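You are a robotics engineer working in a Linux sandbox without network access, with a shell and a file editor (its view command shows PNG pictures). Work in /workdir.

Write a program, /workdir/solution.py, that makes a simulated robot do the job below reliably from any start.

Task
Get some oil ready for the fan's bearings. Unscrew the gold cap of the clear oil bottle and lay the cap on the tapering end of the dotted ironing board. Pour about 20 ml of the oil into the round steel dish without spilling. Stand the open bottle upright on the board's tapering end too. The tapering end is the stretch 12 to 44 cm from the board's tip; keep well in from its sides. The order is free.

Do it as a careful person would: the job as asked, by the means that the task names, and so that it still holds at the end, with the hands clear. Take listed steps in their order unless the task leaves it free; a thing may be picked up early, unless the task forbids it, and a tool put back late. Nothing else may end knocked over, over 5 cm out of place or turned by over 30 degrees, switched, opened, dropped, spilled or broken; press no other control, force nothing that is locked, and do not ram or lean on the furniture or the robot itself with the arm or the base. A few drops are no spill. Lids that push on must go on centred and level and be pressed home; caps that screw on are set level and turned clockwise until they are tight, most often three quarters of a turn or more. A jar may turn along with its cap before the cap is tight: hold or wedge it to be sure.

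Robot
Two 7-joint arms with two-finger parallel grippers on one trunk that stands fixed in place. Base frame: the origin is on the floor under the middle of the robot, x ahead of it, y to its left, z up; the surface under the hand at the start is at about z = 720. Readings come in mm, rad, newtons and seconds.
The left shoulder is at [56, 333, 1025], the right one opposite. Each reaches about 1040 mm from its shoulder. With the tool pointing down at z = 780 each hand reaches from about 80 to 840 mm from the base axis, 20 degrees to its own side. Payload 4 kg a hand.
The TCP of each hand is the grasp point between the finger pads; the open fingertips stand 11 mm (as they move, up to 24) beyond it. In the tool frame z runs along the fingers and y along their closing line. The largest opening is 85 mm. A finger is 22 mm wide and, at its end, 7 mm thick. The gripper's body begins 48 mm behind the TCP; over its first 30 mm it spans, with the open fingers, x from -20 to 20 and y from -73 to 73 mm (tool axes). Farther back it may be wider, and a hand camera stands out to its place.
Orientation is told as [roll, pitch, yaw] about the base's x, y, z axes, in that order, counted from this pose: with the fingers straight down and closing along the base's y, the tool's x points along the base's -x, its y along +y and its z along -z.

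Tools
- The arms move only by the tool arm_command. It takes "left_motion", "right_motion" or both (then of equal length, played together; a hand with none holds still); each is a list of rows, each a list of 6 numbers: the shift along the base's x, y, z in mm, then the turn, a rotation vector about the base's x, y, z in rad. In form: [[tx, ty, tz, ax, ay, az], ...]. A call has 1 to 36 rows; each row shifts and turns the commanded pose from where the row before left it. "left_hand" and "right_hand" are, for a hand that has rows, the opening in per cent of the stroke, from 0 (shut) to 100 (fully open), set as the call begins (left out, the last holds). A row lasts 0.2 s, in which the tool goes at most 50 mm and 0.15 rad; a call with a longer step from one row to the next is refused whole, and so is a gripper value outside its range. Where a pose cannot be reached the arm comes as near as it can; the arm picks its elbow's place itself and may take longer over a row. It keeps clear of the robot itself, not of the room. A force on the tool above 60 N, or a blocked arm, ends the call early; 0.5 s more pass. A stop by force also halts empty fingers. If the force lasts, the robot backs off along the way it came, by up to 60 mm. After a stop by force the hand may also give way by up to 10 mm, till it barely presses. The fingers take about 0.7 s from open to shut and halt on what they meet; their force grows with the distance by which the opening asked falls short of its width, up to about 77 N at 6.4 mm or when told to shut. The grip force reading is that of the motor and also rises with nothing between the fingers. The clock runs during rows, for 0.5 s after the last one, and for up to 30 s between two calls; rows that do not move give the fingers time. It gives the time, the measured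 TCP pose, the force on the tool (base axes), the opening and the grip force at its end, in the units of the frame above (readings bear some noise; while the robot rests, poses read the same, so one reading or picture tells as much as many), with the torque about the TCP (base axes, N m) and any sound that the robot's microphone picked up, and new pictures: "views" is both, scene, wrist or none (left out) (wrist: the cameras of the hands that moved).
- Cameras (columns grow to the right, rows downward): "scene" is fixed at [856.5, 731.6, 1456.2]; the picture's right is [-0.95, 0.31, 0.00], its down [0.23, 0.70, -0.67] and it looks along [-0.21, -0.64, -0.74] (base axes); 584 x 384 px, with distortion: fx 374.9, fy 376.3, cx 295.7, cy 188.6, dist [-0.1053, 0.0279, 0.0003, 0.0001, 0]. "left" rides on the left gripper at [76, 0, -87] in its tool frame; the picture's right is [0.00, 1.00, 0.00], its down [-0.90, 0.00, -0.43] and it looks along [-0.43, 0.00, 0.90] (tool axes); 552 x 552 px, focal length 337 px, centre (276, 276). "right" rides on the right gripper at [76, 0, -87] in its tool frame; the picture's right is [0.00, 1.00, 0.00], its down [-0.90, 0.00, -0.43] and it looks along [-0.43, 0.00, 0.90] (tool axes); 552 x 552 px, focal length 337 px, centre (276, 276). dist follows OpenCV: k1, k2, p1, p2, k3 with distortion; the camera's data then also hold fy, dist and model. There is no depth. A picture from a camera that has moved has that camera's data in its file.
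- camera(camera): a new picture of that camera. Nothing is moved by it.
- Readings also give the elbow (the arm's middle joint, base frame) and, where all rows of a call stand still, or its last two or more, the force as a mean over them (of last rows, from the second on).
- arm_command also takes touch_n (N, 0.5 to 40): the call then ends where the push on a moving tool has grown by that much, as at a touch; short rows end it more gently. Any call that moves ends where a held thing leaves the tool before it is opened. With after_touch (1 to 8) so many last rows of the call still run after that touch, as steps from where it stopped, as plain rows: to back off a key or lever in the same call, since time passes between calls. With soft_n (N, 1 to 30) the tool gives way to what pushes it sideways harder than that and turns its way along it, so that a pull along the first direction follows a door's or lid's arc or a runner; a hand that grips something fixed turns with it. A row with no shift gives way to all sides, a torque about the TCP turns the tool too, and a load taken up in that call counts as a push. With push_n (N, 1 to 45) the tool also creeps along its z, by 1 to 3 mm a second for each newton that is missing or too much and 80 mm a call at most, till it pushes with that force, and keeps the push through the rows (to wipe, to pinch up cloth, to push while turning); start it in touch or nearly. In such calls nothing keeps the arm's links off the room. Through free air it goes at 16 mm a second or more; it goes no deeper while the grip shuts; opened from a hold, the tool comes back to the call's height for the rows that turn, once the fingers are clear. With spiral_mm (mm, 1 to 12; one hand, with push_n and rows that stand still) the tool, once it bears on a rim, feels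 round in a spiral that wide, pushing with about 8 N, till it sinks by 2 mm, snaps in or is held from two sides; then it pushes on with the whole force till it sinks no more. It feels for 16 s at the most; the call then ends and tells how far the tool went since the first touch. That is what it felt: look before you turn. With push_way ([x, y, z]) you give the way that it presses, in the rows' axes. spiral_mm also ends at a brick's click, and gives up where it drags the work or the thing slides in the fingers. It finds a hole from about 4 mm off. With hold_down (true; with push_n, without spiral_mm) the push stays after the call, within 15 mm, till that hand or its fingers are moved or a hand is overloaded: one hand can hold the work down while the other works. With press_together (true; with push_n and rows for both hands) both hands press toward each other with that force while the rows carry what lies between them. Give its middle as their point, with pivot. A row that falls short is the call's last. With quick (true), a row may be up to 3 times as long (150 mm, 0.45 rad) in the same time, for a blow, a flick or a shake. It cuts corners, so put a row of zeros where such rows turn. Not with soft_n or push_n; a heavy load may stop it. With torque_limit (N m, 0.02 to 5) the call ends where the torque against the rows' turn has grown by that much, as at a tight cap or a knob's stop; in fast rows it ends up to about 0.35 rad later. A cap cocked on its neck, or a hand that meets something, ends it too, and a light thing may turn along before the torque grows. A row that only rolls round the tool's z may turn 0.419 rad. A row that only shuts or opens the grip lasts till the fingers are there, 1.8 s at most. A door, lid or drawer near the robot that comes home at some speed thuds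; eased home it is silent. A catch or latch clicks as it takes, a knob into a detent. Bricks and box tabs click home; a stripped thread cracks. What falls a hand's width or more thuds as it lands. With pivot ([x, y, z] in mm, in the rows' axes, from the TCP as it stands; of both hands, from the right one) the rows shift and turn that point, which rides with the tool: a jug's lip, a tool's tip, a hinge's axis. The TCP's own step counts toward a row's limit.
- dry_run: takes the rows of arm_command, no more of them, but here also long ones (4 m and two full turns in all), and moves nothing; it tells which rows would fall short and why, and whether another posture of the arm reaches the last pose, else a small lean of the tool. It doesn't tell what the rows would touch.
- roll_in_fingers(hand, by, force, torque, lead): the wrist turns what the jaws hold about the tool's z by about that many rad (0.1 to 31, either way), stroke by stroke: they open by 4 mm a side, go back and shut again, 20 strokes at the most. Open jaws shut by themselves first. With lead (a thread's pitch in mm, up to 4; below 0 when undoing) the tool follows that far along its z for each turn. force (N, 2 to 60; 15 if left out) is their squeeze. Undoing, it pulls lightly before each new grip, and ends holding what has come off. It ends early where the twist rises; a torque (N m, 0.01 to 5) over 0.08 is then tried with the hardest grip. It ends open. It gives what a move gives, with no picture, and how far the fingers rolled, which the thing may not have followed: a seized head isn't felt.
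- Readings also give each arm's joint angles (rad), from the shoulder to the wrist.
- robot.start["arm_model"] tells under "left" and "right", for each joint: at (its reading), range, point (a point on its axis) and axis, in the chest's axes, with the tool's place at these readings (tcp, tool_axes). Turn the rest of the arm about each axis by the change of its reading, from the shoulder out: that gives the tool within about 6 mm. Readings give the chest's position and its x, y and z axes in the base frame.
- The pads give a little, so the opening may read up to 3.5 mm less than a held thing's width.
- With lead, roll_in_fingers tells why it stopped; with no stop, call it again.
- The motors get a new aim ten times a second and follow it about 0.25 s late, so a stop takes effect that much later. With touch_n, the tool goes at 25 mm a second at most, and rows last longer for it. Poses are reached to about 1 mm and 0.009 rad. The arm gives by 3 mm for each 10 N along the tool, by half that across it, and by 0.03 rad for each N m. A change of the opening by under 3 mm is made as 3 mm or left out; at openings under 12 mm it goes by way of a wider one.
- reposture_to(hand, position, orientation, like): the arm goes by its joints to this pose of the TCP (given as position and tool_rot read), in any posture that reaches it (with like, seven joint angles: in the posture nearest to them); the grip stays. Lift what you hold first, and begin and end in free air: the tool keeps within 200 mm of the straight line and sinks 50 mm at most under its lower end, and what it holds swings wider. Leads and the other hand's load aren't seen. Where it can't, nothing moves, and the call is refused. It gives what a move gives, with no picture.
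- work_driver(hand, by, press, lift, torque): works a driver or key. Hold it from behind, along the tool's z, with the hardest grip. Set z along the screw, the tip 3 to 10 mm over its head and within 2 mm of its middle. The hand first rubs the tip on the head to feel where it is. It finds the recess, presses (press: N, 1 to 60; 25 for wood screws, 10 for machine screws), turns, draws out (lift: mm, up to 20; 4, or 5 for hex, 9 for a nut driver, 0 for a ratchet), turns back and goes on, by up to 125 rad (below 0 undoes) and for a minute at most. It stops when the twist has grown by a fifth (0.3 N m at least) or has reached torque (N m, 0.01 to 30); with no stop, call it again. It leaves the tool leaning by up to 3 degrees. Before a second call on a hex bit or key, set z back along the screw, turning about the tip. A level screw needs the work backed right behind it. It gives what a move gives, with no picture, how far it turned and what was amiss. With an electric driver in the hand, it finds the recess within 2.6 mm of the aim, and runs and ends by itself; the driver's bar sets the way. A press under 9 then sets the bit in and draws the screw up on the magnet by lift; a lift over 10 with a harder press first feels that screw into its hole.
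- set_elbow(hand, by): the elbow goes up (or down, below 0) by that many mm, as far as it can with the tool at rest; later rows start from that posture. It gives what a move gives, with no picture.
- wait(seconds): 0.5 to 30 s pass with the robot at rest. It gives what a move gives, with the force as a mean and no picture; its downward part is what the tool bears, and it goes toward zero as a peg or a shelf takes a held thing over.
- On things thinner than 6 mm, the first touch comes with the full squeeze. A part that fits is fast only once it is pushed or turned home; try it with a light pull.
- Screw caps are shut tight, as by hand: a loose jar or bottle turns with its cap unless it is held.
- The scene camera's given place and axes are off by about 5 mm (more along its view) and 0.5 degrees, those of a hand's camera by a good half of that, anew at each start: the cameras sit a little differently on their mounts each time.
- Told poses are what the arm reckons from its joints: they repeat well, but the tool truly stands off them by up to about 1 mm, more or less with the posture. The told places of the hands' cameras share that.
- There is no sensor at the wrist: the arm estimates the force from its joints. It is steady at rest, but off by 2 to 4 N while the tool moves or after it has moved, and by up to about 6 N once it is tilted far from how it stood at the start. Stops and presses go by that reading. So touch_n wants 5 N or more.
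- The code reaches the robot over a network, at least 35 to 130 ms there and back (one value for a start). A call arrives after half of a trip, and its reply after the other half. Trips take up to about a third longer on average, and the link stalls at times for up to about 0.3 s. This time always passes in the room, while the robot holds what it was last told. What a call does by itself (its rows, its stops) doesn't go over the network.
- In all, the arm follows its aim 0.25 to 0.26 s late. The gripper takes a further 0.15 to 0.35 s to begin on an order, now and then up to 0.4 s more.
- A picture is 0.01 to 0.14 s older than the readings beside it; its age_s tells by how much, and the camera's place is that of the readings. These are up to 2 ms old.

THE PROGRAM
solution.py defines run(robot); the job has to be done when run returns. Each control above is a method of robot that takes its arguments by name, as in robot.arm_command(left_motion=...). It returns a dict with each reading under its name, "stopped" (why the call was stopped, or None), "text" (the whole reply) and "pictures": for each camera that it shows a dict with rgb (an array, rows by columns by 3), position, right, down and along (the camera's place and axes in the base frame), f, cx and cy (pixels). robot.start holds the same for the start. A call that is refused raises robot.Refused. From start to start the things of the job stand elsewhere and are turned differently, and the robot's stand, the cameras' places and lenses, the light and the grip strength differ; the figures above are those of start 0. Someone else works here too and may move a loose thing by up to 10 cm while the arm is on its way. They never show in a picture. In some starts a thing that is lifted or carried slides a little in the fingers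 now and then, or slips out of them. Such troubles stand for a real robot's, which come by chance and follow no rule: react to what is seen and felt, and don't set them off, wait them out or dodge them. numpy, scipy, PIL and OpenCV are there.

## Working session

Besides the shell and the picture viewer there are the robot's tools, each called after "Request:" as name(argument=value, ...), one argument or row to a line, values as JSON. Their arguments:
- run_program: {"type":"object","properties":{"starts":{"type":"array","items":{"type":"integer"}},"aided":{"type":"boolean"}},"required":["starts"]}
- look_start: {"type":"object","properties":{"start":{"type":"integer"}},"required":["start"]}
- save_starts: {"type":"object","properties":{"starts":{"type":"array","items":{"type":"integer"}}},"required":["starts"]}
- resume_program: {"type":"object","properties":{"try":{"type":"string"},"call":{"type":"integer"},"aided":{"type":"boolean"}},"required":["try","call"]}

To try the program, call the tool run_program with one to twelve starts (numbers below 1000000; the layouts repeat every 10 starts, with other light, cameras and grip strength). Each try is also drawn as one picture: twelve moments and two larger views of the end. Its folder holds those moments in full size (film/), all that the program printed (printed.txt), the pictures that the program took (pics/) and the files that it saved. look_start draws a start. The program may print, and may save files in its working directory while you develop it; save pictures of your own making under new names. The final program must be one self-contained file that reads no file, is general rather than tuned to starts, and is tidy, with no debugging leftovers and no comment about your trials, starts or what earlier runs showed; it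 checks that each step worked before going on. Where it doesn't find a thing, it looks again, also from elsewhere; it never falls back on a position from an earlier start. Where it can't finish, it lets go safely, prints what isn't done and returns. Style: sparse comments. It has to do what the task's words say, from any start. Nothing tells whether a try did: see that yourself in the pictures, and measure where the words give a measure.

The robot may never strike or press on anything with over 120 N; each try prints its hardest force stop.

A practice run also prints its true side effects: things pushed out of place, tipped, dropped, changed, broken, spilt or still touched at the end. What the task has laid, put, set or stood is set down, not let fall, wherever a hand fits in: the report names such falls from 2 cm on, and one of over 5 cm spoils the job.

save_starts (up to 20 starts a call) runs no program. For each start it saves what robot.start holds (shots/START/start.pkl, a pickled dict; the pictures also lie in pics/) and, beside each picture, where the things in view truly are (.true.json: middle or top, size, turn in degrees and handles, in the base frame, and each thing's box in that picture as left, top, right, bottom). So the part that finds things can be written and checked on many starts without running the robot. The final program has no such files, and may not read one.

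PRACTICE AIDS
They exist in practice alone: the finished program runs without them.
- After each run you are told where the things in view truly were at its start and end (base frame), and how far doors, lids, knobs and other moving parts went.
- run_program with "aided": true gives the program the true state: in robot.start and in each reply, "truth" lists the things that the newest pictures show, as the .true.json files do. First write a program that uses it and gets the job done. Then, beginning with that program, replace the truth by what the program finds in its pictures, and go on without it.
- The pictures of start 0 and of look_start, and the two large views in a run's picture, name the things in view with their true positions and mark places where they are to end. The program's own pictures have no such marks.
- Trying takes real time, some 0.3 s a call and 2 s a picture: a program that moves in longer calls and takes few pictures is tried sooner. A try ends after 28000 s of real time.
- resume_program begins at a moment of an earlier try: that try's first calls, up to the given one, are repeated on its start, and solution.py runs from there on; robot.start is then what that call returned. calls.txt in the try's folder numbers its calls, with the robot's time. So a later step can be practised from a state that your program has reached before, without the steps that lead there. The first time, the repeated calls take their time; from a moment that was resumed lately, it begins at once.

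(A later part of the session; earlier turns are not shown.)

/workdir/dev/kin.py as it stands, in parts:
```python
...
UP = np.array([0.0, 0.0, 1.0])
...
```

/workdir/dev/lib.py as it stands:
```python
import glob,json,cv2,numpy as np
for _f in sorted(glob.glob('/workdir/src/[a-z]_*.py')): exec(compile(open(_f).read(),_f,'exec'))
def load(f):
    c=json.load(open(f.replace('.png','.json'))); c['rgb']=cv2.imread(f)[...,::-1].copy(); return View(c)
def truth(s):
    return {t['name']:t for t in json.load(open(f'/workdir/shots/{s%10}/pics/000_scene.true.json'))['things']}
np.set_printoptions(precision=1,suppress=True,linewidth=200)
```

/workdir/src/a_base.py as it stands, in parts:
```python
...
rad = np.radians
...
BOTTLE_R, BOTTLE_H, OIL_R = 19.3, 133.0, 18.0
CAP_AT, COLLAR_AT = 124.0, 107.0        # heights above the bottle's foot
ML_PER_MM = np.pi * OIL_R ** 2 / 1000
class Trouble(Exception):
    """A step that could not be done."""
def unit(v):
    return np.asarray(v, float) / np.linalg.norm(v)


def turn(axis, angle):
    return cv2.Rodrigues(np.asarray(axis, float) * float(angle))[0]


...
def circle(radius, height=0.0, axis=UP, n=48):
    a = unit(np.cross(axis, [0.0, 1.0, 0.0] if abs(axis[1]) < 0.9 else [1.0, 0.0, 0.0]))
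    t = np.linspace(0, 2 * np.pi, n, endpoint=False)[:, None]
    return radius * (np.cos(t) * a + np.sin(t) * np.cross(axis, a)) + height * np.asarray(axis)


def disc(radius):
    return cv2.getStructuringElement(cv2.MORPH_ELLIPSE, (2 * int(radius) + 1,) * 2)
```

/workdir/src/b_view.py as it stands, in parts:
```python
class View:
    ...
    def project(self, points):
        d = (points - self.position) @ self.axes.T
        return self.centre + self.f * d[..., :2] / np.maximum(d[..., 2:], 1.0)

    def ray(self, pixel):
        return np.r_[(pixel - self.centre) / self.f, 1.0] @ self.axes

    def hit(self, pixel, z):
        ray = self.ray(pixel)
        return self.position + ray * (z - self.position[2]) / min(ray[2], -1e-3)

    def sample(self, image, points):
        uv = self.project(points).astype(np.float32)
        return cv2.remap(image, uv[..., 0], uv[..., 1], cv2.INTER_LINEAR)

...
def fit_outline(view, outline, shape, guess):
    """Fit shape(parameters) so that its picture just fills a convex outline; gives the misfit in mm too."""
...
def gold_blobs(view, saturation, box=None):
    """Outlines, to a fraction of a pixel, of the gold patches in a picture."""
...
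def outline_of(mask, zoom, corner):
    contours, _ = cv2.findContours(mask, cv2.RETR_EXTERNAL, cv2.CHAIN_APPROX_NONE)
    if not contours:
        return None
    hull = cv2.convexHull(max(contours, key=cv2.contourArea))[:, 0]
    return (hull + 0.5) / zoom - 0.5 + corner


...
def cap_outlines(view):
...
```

```bash
cd /workdir/src; cat >> b_view.py <<'E'
def find_cap(view, height, accept):
    """Middle of an upright cap that stands about so high over the board, at a place that accept allows."""
    best = None
    for outline, guess in cap_outlines(view):
        distance = np.linalg.norm(guess - view.position)
        if abs(guess[2] - BOARD_Z - height) > 30 + 0.35 * distance:
            continue
        centre, misfit = fit_outline(view, outline, cap_shape, guess)
        distance = np.linalg.norm(centre - view.position)
        if misfit > 0.8 or abs(centre[2] - BOARD_Z - height) > 10 + 0.07 * distance:
            continue
        if distance > 200:
            centre = view.hit(view.project(centre), BOARD_Z + height)
        if accept(centre) and (best is None or misfit < best[0]):
            best = misfit, centre
    return None if best is None else best[1]


E
cat > c_board.py <<'E'
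class Board:
    """A map of the dotted board, one cell to a millimetre."""
    XS, YS = np.arange(450.0, 1250.0), np.arange(-450.0, 800.0)
    CELLS = np.dstack([*np.meshgrid(XS, YS, indexing="ij"), np.full((len(XS), len(YS)), BOARD_Z)])

    def __init__(self, views):
        seen = [self.read(view) for view in views]
        self.free = np.any([free for free, _, _ in seen], axis=0)
        dots = np.vstack([dots for _, dots, _ in seen])
        if len(dots) < 60:
            raise Trouble("the dotted board was not found")
        self.white = np.median(np.vstack([colours for _, _, colours in seen]), axis=0)
        inside = np.zeros(self.free.shape, np.uint8)
        cv2.fillConvexPoly(inside, cv2.convexHull(dots[:, ::-1].round().astype(np.int32)), 1)
        self.margin = self.room(cv2.dilate(inside, disc(DOT_PITCH / 3)))
        widest = np.argwhere(self.margin > 0.95 * self.margin.max()).mean(axis=0)
        far = np.linalg.norm(dots - widest, axis=1)
        end = dots[far > far.max() - DOT_PITCH].mean(axis=0)
        self.axis = np.r_[unit(widest - end), 0.0]
        self.tip = self.CELLS[0, 0] + np.r_[end, 0.0] - self.axis * DOT_PITCH
        offsets = self.CELLS - self.tip
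        self.along, self.across = offsets @ self.axis, offsets @ np.cross(UP, self.axis)

    @classmethod
    def read(cls, view):
        """Bare cloth is dark, with whole white dots at close steps; all else counts as taken."""
        rgb = view.sample(view.rgb, cls.CELLS)
        clear = view.sample(view.clear, cls.CELLS) > 0.99
        grey = cv2.GaussianBlur(rgb.mean(axis=2), (0, 0), 0.8)
        ground = cv2.morphologyEx(grey, cv2.MORPH_OPEN, disc(DOT_R + 5))
        bright = clear & (grey > 1.75 * ground + 12)
        count, labels, stats, centres = cv2.connectedComponentsWithStats(bright.astype(np.uint8))
        w, h, area = stats[:, 2:].T
        round_ = (area > 100) & (area < 290) & (np.maximum(w, h) < 23) & (np.minimum(w, h) > 10) & (area > 0.66 * w * h)
        dots = centres[round_][:, ::-1]
        spots = np.zeros(grey.shape, np.uint8)
        spots[tuple(dots.round().astype(int).T)] = 1
        patches, _ = ndimage.label(cv2.dilate(spots, disc(0.6 * DOT_PITCH)))
        patch = patches[tuple(dots.round().astype(int).T)]
        dots = dots[np.bincount(patch)[patch] >= 12] if len(dots) else dots
        if len(dots) < 12:
            return np.zeros(grey.shape, bool), np.empty((0, 2)), np.empty((0, 3))
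        cells = tuple(dots.round().astype(int).T)
        spots[:] = 0
        spots[cells] = 1
        to_dot = cls.room(1 - spots)
        between = (to_dot > DOT_R + 4) & (to_dot < 0.6 * DOT_PITCH) & clear
        smooth = cv2.GaussianBlur(rgb, (0, 0), 1.5)
        cloth = np.median(smooth[between], axis=0)
        shade = smooth.sum(axis=2) / cloth.sum()
        tint = np.abs(smooth - shade[..., None] * cloth).max(axis=2)
        odd = (to_dot > DOT_R + 5) & ((shade > 1.75) | (tint > 0.16 * cloth.mean()))
        return clear & (to_dot < 0.77 * DOT_PITCH) & ~odd, dots, rgb[cells]

    @staticmethod
    def room(mask):
        return cv2.distanceTransform(mask.astype(np.uint8), cv2.DIST_L2, cv2.DIST_MASK_PRECISE)

    def at(self, layer, p):
        cell = np.clip(np.round(p[:2] - self.CELLS[0, 0, :2]).astype(int), 0, np.array(layer.shape) - 1)
        return layer[cell[0], cell[1]]

    def holds(self, p):
        return self.at(self.margin, p) > 0

    def distance(self, p):
        return np.linalg.norm(self.CELLS[..., :2] - p[:2], axis=2)

    def depth_in_end(self):
        """How far each cell lies inside the middle strip of the tapering end."""
        return np.minimum.reduce([self.along - 120, 440 - self.along, 90 - np.abs(self.across), self.margin - 35])

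    def best(self, merit):
        cell = np.unravel_index(np.argmax(merit), merit.shape)
        return self.CELLS[cell].copy(), merit[cell]


def find_dish(view, board, near=None, reach=130.0):
    """Middle of the dish and a score up to 1: pale and colourless within the rim, dark cloth around it."""
    rgb = cv2.GaussianBlur(view.rgb, (0, 0), 0.8) / board.white
    grey = rgb.mean(axis=2)
    cloth = np.percentile(view.sample(grey, board.CELLS[::8, ::8])[
        (board.margin[::8, ::8] > 10) & (view.sample(view.clear, board.CELLS[::8, ::8]) > 0.99)], 35)
    pale = np.clip((grey / cloth - 1.25) / 0.45, 0, 1)
    steel = pale * (np.abs(rgb[..., 0] - rgb[..., 1]) < 0.16 * grey)
    layers = np.dstack([steel, 1 - pale, np.ones_like(pale)]).astype(np.float32) * view.clear[..., None]
    ways = circle(1.0)
    within = np.vstack([circle(DISH_R - 3, DISH_H), circle(28, DISH_H, n=24), circle(12, DISH_H, n=8)])

    def scores(centres):
        inner = view.sample(layers, centres[:, None] + within).mean(axis=1)
        foot = centres[:, None] + ways * DISH_FOOT_R
        foot += (view.position - foot) * DISH_H / (view.position[2] - BOARD_Z)
        edge = np.maximum(((foot - centres[:, None]) * ways).sum(axis=2), DISH_R) + 4
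        outer = view.sample(layers, centres[:, None] + UP * DISH_H + edge[..., None] * ways).mean(axis=1)
        seen = np.minimum(inner[:, 2], outer[:, 2])
        filled, framed = inner[:, 0] / (inner[:, 2] + 1e-3), outer[:, 1] / (outer[:, 2] + 1e-3)
        return np.where(seen > 0.45, filled ** 2 * np.sqrt(framed), 0.0) * (0.8 + 0.2 * seen)

    places = board.margin[::5, ::5] > 15
    if near is not None:
        places &= board.distance(near)[::5, ::5] < reach
    centres = board.CELLS[::5, ::5][places]
    rough = centres[np.argmax(scores(centres))]
    centres = rough + np.mgrid[-6:7, -6:7, 0:1].reshape(3, -1).T
    fine = scores(centres)
    return centres[fine > fine.max() - 0.01].mean(axis=0), fine.max()


E
cd ../dev; cat > t4.py <<'E'
from lib import *
import time
ims=[]
for s in (1,2,3,4,5,8):
    T=truth(s); b=T['oil bottle']['centre']; d=np.array(T['steel parts dish']['centre'])
    fs=sorted(glob.glob(f'../runs/010_start{s}/pics/*_left.png'))
    V=[load(f) for f in fs[1:3]]
    t=time.time(); B=Board(V); t=time.time()-t
    print(s,'tip',B.tip,B.axis*100,'c',T['ironing board nose']['top'][1],'%.1fs'%t,[((x-d)[:2],round(float(e),2)) for x,e in (find_dish(v,B) for v in V+[load(fs[-1])])],[ (None if c is None else (c-b)[:2]) for c in (find_cap(v,CAP_AT,B.holds) for v in V)])
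    im=V[0].sample(V[0].rgb,B.CELLS); im2=V[1].sample(V[1].rgb,B.CELLS); im=np.where(im.sum(2,keepdims=True)>0,im,im2)[...,::-1].copy()
    im[B.free,1]=im[B.free,1]*0.6+100
    im[(B.depth_in_end()>0)&(B.depth_in_end()<2)]=(0,0,255); im[(B.margin>0)&(B.margin<2)]=(255,0,0)
    ims.append(im[::-1,::-1][160:640,200:1000].clip(0,255).astype('u1'))
cv2.imwrite('m2.png',np.vstack([np.hstack(ims[i:i+2]) for i in (0,2,4)]))
E
python t4.py
```

```text
1 tip [799.8 504.4 720. ] [ 10.7 -99.4   0. ] c 240.0 3.8s [(array([-2.5, -3. ]), 0.76), (array([-4.7, -1.3]), 0.74), (array([ 136.5, -351.5]), 0.35)] [None, None]
2 tip [803.3 509.6 720. ] [ 10.2 -99.5   0. ] c 240.0 2.0s [(array([-1.2,  2. ]), 0.89), (array([-0.8,  0.6]), 0.88), (array([ 142.8, -267.2]), 0.36)] [None, None]
3 tip [801.3 502.4 720. ] [ 10.5 -99.4   0. ] c 240.0 2.8s [(array([-5.8,  1.2]), 0.9), (array([-4., -3.]), 0.87), (array([ 126.5, -293.5]), 0.36)] [array([-2.3, -0.6]), array([-2.3, -0.6])]
4 tip [809.5 556.7 720. ] [  8.6 -99.6   0. ] c 290.0 1.7s [(array([-5.5, -1. ]), 0.87), (array([-5.5, -4. ]), 0.84), (array([ 119.6, -303.8]), 0.27)] [array([-2.4,  1.8]), array([-1.5,  1. ])]
5 tip [808.5 503.1 720. ] [  9.  -99.6   0. ] c 240.0 1.2s [(array([-0.7, -0.7]), 0.89), (array([-0.2, -1.8]), 0.87), (array([  98.5, -229. ]), 0.32)] [None, None]
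8 tip [815.4 456.5 720. ] [  8.4 -99.6   0. ] c 190.0 1.3s [(array([ 4. , -3.5]), 0.9), (array([ 3.7, -0.7]), 0.9), (array([ 53.1, -21.2]), 0.38)] [array([ 2.6, -3.9]), array([ 2.6, -1.4])]
```

View /workdir/dev/m2.png

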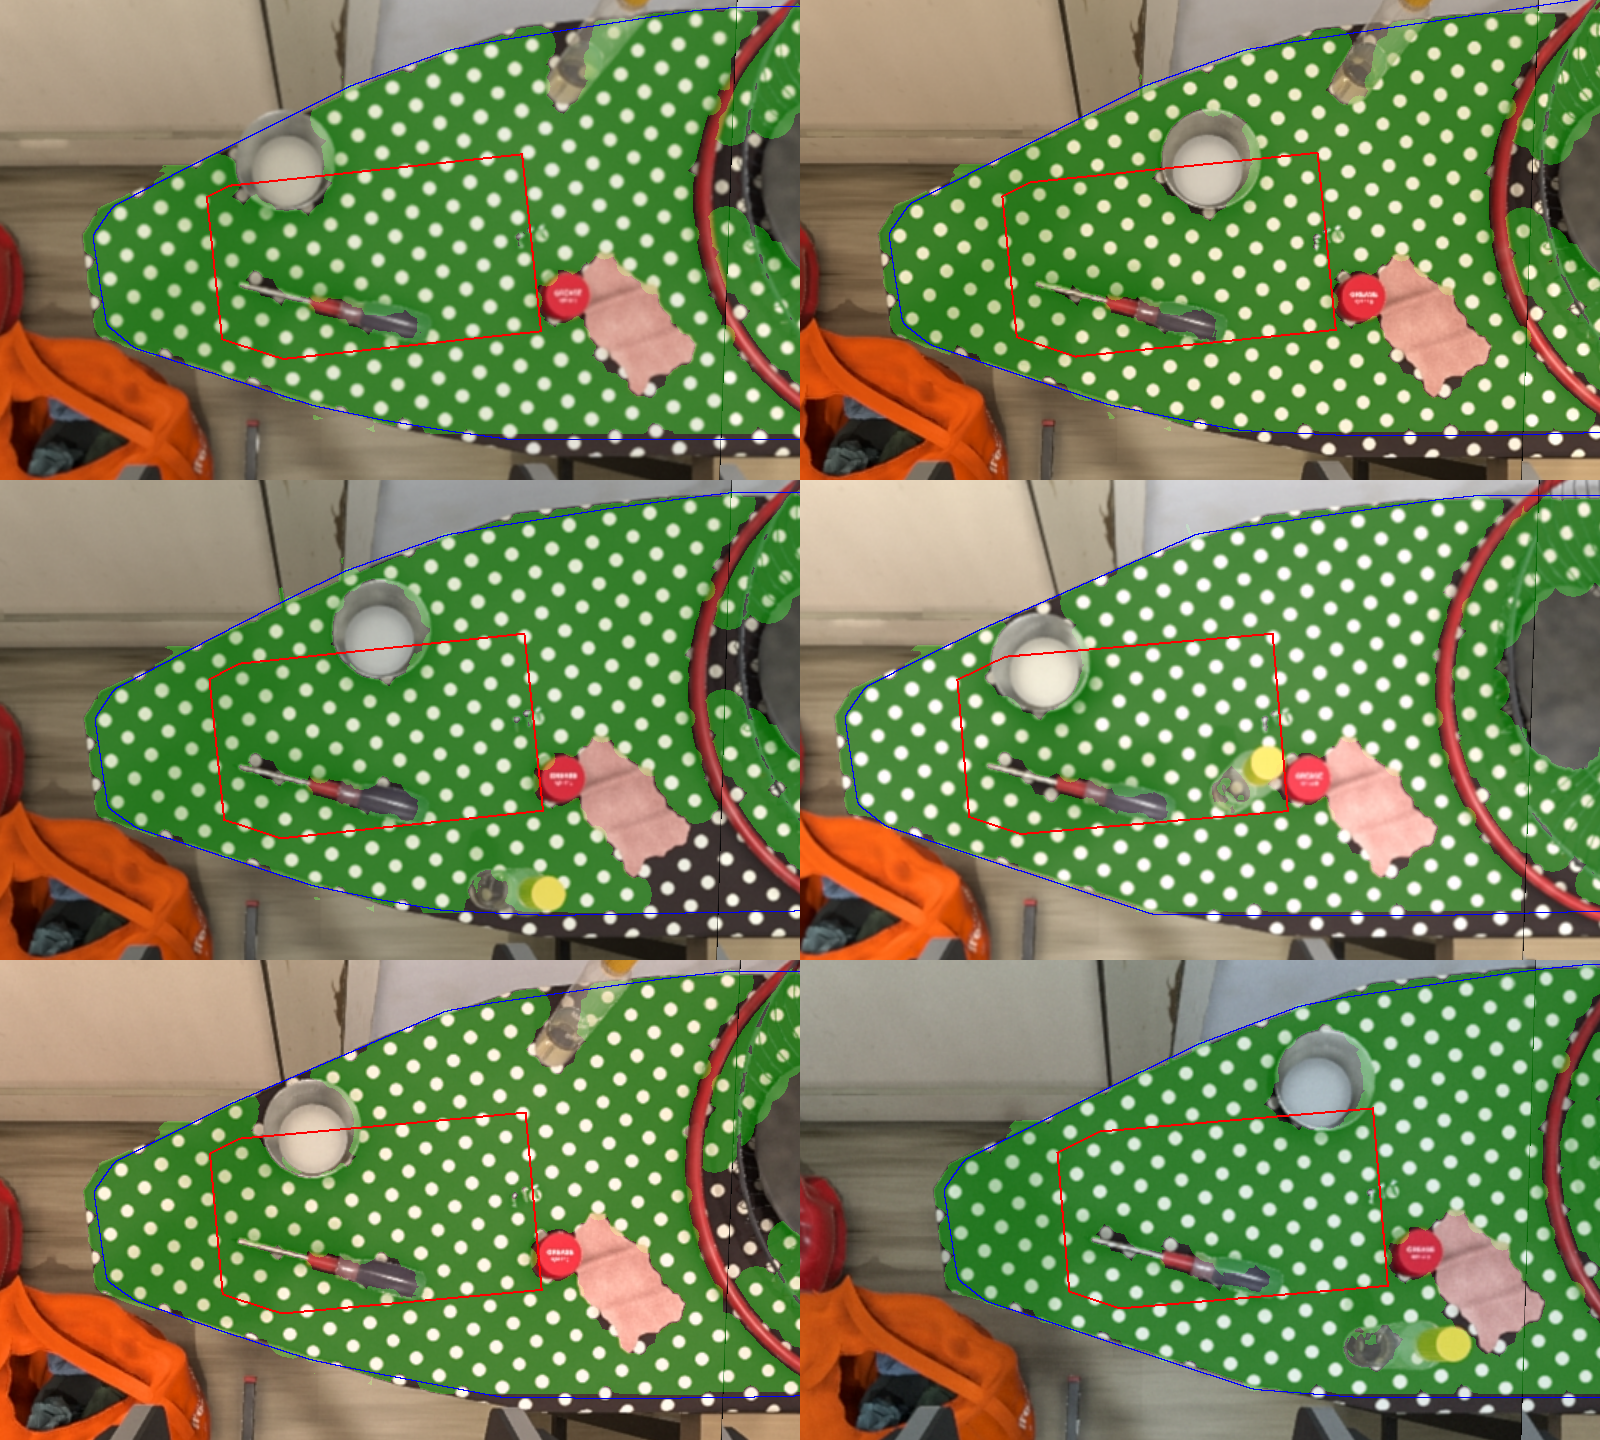

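```bash
cd /workdir/src; python - <<'E'
import re
s=open('c_board.py').read()
s=s.replace("""        self.along, self.across = offsets @ self.axis, offsets @ np.cross(UP, self.axis)
""","""        self.along, self.across = offsets @ self.axis, offsets @ np.cross(UP, self.axis)
        self.across -= self.across[(self.margin > 0) & (self.along > 120) & (self.along < 440)].mean()
""")
s=s.replace("""        return clear & (to_dot < 0.77""","""        odd |= bright & (to_dot > DOT_R + 4)
        odd = cv2.dilate(odd.astype(np.uint8), disc(3)) > 0
        return clear & (to_dot < 0.77""")
s=s.replace("90 - np.abs(self.across)","85 - np.abs(self.across)")
open('c_board.py','w').write(s)
E
cd ../dev; cat > t5.py <<'E'
from lib import *
v=load('../runs/005_start0/pics/016_left.png')
for o,g in cap_outlines(v):
    x,e=fit_outline(v,o,cap_shape,g)
    if e<.5: cap=x; print('cap',x,e)
capc=v.axes@(cap-v.position); upc=v.axes@UP
w=load('../runs/009_start0/pics/121_left.png')
capw=w.position+w.axes.T@capc; print(w.axes.T@upc*100)
for mask,zoom,corner in gold_blobs(w,0.3):
    o=outline_of(mask,zoom,corner)
    if o is None or abs(o.mean(0)-[276,276]).max()>30: continue
    sh=lambda x: capw+np.array([x[3],x[4],0])+np.vstack([circle(x[0],x[1]),circle(x[0]-2,x[1]+x[2])])
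    x,e=fit_outline(w,o,lambda x:sh(np.r_[x[:3],0,0]+np.r_[0,0,0,x[3]*w.axes[0][:2]]),np.array([12,-17,2,0.]))
    np.set_printoptions(precision=2); print(x,e)
ims=[]
for f in ['../runs/009_start0/pics/121_left.png','../runs/009_start0/pics/132_left.png','../runs/009_start0/pics/130_left.png','../runs/007_start0/pics/057_left.png']:
    v=load(f); c=v.rgb[220:330,215:340]
    y=c[...,:2].min(2)-c[...,2]; s=cv2.cvtColor(c/255,cv2.COLOR_RGB2HSV)
    ims.append(np.vstack([cv2.resize(i.clip(0,255).astype('u1'),None,fx=3,fy=3,interpolation=cv2.INTER_NEAREST) for i in (c[...,::-1],np.dstack([y*3]*3),np.dstack([s[...,1]*400]*3))]))
cv2.imwrite('m2.png',np.hstack(ims))
E
python t5.py
```

```text
cap [673.1 -81.2 921.7] 0.08168498276272564
[ -0.3   0.3 100. ]
[ 12.73 -16.7    2.2   -0.4 ] 0.09407081372748813
```

View /workdir/dev/m2.png

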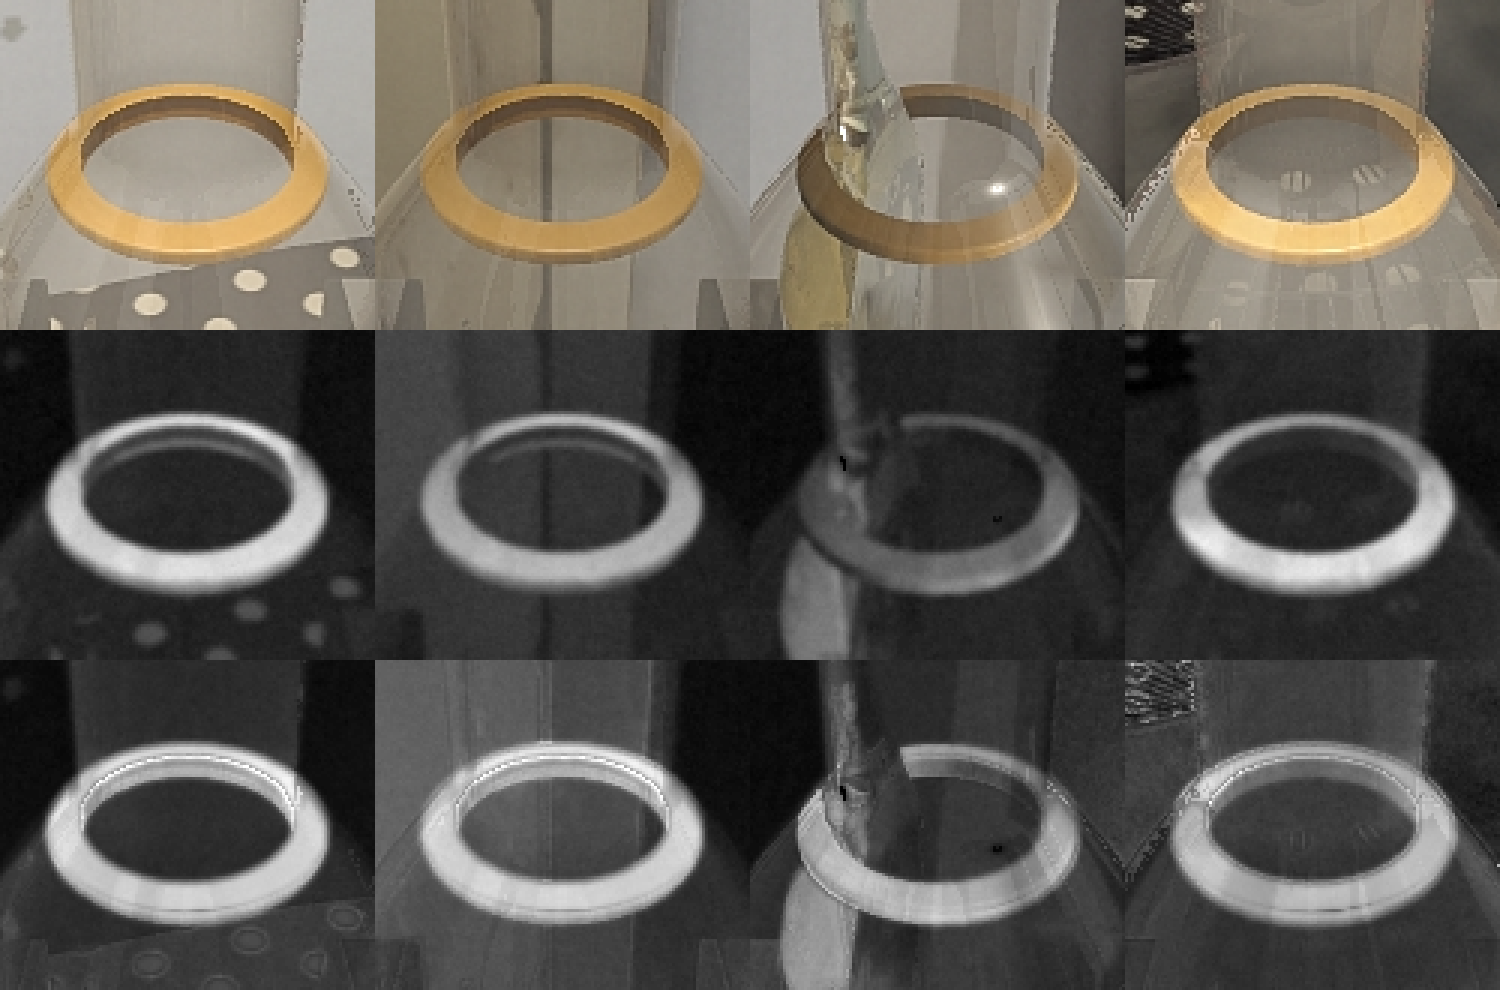

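```bash
cd /workdir/src; cat >> b_view.py <<'E'
def collar_shape(centre, axis):
    return centre + np.vstack([circle(12.7, 0.0, axis), circle(10.7, 2.2, axis)])


def find_collar(view, expected, axis, lean_axis):
    """Middle and axis of the gold ring on the open bottle's shoulder, which may lean about lean_axis."""
    depth = (expected - view.position) @ view.axes[2]
    scale = view.f / depth
    u, v = view.project(expected).round().astype(int)
    left, top = max(u - int(22 * scale), 0), max(v - int(36 * scale), 0)
    rgb = view.rgb[top:v + int(36 * scale), left:u + int(22 * scale)]
    if min(rgb.shape[:2]) < 20:
        return None
    yellow = cv2.morphologyEx(rgb[..., :2].min(axis=2) - rgb[..., 2], cv2.MORPH_TOPHAT, disc(3.2 * scale))
    yellow *= rgb[..., 0] > 1.06 * rgb[..., 1]
    fine = cv2.resize(yellow, None, fx=3, fy=3, interpolation=cv2.INTER_LINEAR)
    strong = np.percentile(yellow, 98)
    for share in (0.5, 0.4, 0.62, 0.3):
        outline = outline_of((fine > share * strong).astype(np.uint8), 3, np.array([left, top]))
        if outline is None:
            continue
        guess = view.position + depth * view.ray((outline.min(axis=0) + outline.max(axis=0)) / 2)
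        x, misfit = fit_outline(view, outline, lambda x: collar_shape(x[:3], turn(lean_axis, x[3] / 50) @ axis),
                                np.r_[guess, 0.0])
        if misfit < 0.1 + 0.5 / scale and np.linalg.norm(x[:3] - expected) < 40:
            return x[:3], turn(lean_axis, x[3] / 50) @ axis
    return None


E
sed -i 's/CAP_AT, COLLAR_AT = 124.0, 107.0/CAP_AT, COLLAR_AT = 124.0, 107.3/' a_base.py
cd ../dev; cat > t6.py <<'E'
from lib import *
np.set_printoptions(precision=2)
data=[]
for n in (121,135,149,162,176,190,203,216,230,243,256,132,200,253):
    v=load(f'../runs/009_start0/pics/{n}_left.png')
    fwd=np.cross(UP,v.axes[0]); exp=v.position+fwd*73-UP*54
    r=find_collar(v,exp,UP,v.axes[0])
    print(n,r and ((r[0]-exp)@np.array([fwd,v.axes[0],UP]).T,np.degrees(r[1]@fwd).round(1)))
    data.append((v,r[0]-COLLAR_AT*UP))
data=[data[i] for i in (0,5,7,10,11,13)]
for s in (1,2,4,5,8):
    v=load(sorted(glob.glob(f'../runs/010_start{s}/pics/*_left.png'))[-1])
    for o,g in cap_outlines(v):
        x,e=fit_outline(v,o,cap_shape,g)
        if e<.3: data.append((v,x-UP*CAP_AT))
cols=[]
for v,foot in data:
    fwd=np.cross(UP,v.axes[0]); t=rad(np.r_[np.arange(-70,71,4),np.arange(110,251,4)]); h=np.arange(70,-8,-.5)
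    P=foot+h[:,None,None]*UP+OIL_R*(np.cos(t)[:,None]*fwd+np.sin(t)[:,None]*v.axes[0])
    c=v.sample(v.rgb,P); g=c[...,1]-c[...,0]; y=c[...,1]-c[...,2]
    f=lambda a,k: np.dstack([(a-np.median(a))*k+128]*3)
    cols.append(np.vstack([c[...,::-1]*1.3,f(g,10),f(y,6)]))
cv2.imwrite('m2.png',cv2.resize(np.hstack(cols).clip(0,255).astype('u1'),None,fx=2,fy=2))
E
python t6.py
```

```text
121 (array([ 0.26,  0.14, -1.82]), np.float64(-0.1))
135 (array([ 0.2 ,  0.18, -1.78]), np.float64(0.0))
149 (array([ 0.23,  0.3 , -1.84]), np.float64(-0.0))
162 (array([ 0.43,  0.11, -1.71]), np.float64(-0.2))
176 (array([ 0.4 ,  0.37, -1.6 ]), np.float64(-0.2))
190 (array([ 0.21,  0.13, -1.98]), np.float64(0.1))
203 (array([ 0.24,  0.34, -1.88]), np.float64(0.0))
216 (array([ 0.23,  0.51, -1.93]), np.float64(0.0))
230 (array([ 0.41,  0.34, -1.56]), np.float64(-0.0))
243 (array([ 0.13,  0.14, -2.18]), np.float64(0.2))
256 (array([ 0.35,  0.1 , -1.78]), np.float64(0.0))
132 (array([ 0.34,  0.89, -1.49]), np.float64(0.3))
200 (array([ 0.03,  0.29, -1.84]), np.float64(0.8))
253 (array([-0.15,  0.37, -1.94]), np.float64(0.9))
```

View /workdir/dev/m2.png

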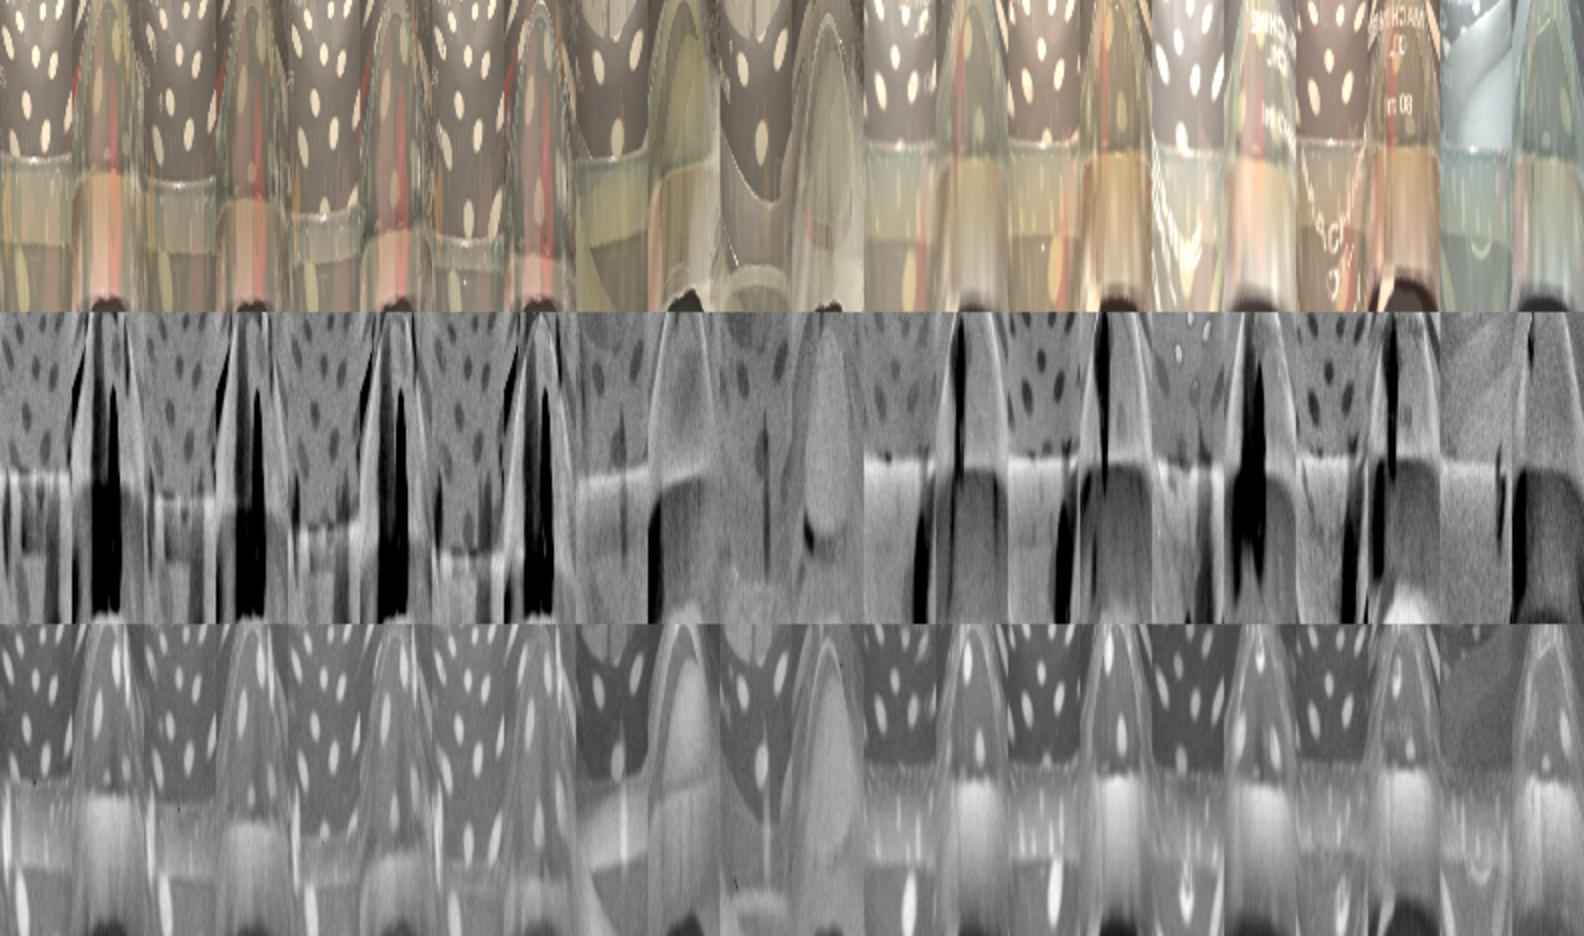

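```bash
cd /workdir/src; cat >> b_view.py <<'E'
def read_level(view, foot, axis, white):
    """Height of the oil over the bottle's foot, from the colour step along the far edge of its surface.

    Also gives how clearly that step stands out from any other.
    """
    ahead = np.cross(UP, unit(view.axes[0] * [1, 1, 0]))
    heights = np.arange(-2.0, 75.0, 0.25)
    angles = rad(np.arange(-60, 61, 3))[:, None]
    arc = (OIL_R + 0.6) * (np.cos(angles) * ahead + np.sin(angles) * np.cross(UP, ahead))
    rgb = view.sample(view.rgb / white.astype(np.float32), foot + heights[:, None, None] * axis + arc)
    green = (rgb @ np.array([-0.7, 1.08, -0.3])) / np.median(rgb)
    step = -ndimage.gaussian_filter1d(green, 5, axis=0, order=1, mode="nearest") * 12.5
    score = np.clip(step, -0.02, 0.07).mean(axis=1) + np.median(step, axis=1)
    top = np.argmax(score)
    peak = np.abs(heights - heights[top]) < 3.5
    weight = np.clip(score - 0.6 * score[top], 0, None) * peak
    return heights @ weight / (weight.sum() + 1e-9), score[top] - max(score[~peak].max(), 0.0)


E
cd ../dev; cat > t7.py <<'E'
from lib import *
np.set_printoptions(precision=2)
def wh(v):
    g=v.rgb.reshape(-1,3); m=cv2.morphologyEx(v.rgb.mean(2),cv2.MORPH_OPEN,disc(14)).ravel()
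    k=(m<70)&(g.mean(1)>150); return np.median(g[k],axis=0)
for n in (121,135,149,162,176,190,203,216,230,243,256,132,200,253):
    v=load(f'../runs/009_start0/pics/{n}_left.png')
    fwd=np.cross(UP,v.axes[0]); exp=v.position+fwd*73-UP*54
    r=find_collar(v,exp,UP,v.axes[0])
    print(n,np.array(read_level(v,r[0]-COLLAR_AT*UP,UP,wh(v))),end=' ')
print()
for s in (1,2,4,5,8):
  for f in sorted(glob.glob(f'../runs/010_start{s}/pics/*_left.png'))[-9:]:
    v=load(f)
    for o,g in cap_outlines(v):
        x,e=fit_outline(v,o,cap_shape,g)
        if e<.3 and np.linalg.norm(x-v.position)<150: print(np.array(read_level(v,x-UP*CAP_AT,UP,wh(v))),end=' ')
  print()
E
python t7.py; python - <<'E'
import pickle,numpy as np
s=pickle.load(open('/workdir/shots/0/start.pkl','rb'))
print(s['arm_model']['left']['range'],s['arm_model']['right']['range'])
E
```

```text
121 [30.    0.08] 135 [30.05  0.08] 149 [27.59  0.08] 162 [27.74  0.08] 176 [27.65  0.08] 190 [23.96  0.08] 203 [20.76  0.08] 216 [15.7   0.05] 230 [15.37  0.06] 243 [9.77 0.06] 256 [9.21 0.06] 132 [30.02  0.07] 200 [20.57  0.07] 253 [2.2  0.07] 
[33.35  0.08] [34.08  0.05] [33.74  0.04] [34.08  0.04] [33.59  0.05] [32.95  0.03] [32.98  0.11] [33.14  0.08] [33.22  0.08] 
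[33.36  0.08] [33.81  0.05] [33.79  0.06] [33.43  0.06] [32.86  0.09] [33.03  0.04] [31.86  0.26] [34.1   0.09] [33.9   0.09] 
[31.42  0.03] [31.86  0.05] [31.85  0.04] [31.59  0.05] [31.73  0.09] [31.93  0.08] [32.59  0.09] [31.94  0.06] [31.69  0.06] 
[33.14  0.04] [33.16  0.05] [33.42  0.05] [33.2   0.06] [33.03  0.08] [32.93  0.02] [33.17  0.23] [34.31  0.1 ] [34.36  0.1 ] 
[64.32  0.02] [69.28  0.02] [32.81  0.  ] [32.64  0.01] [32.47  0.01] [32.61  0.  ] [32.72  0.04] [32.29  0.02] [32.17  0.02] 
[[-3.05433, 3.05433], [-2.19911, 2.19911], [-3.05433, 3.05433], [0.03491, 2.53073], [-3.05433, 3.05433], [-2.04204, 2.04204], [-3.05433, 3.05433]] [[-3.05433, 3.05433], [-2.19911, 2.19911], [-3.05433, 3.05433], [0.03491, 2.53073], [-3.05433, 3.05433], [-2.04204, 2.04204], [-3.05433, 3.05433]]
```

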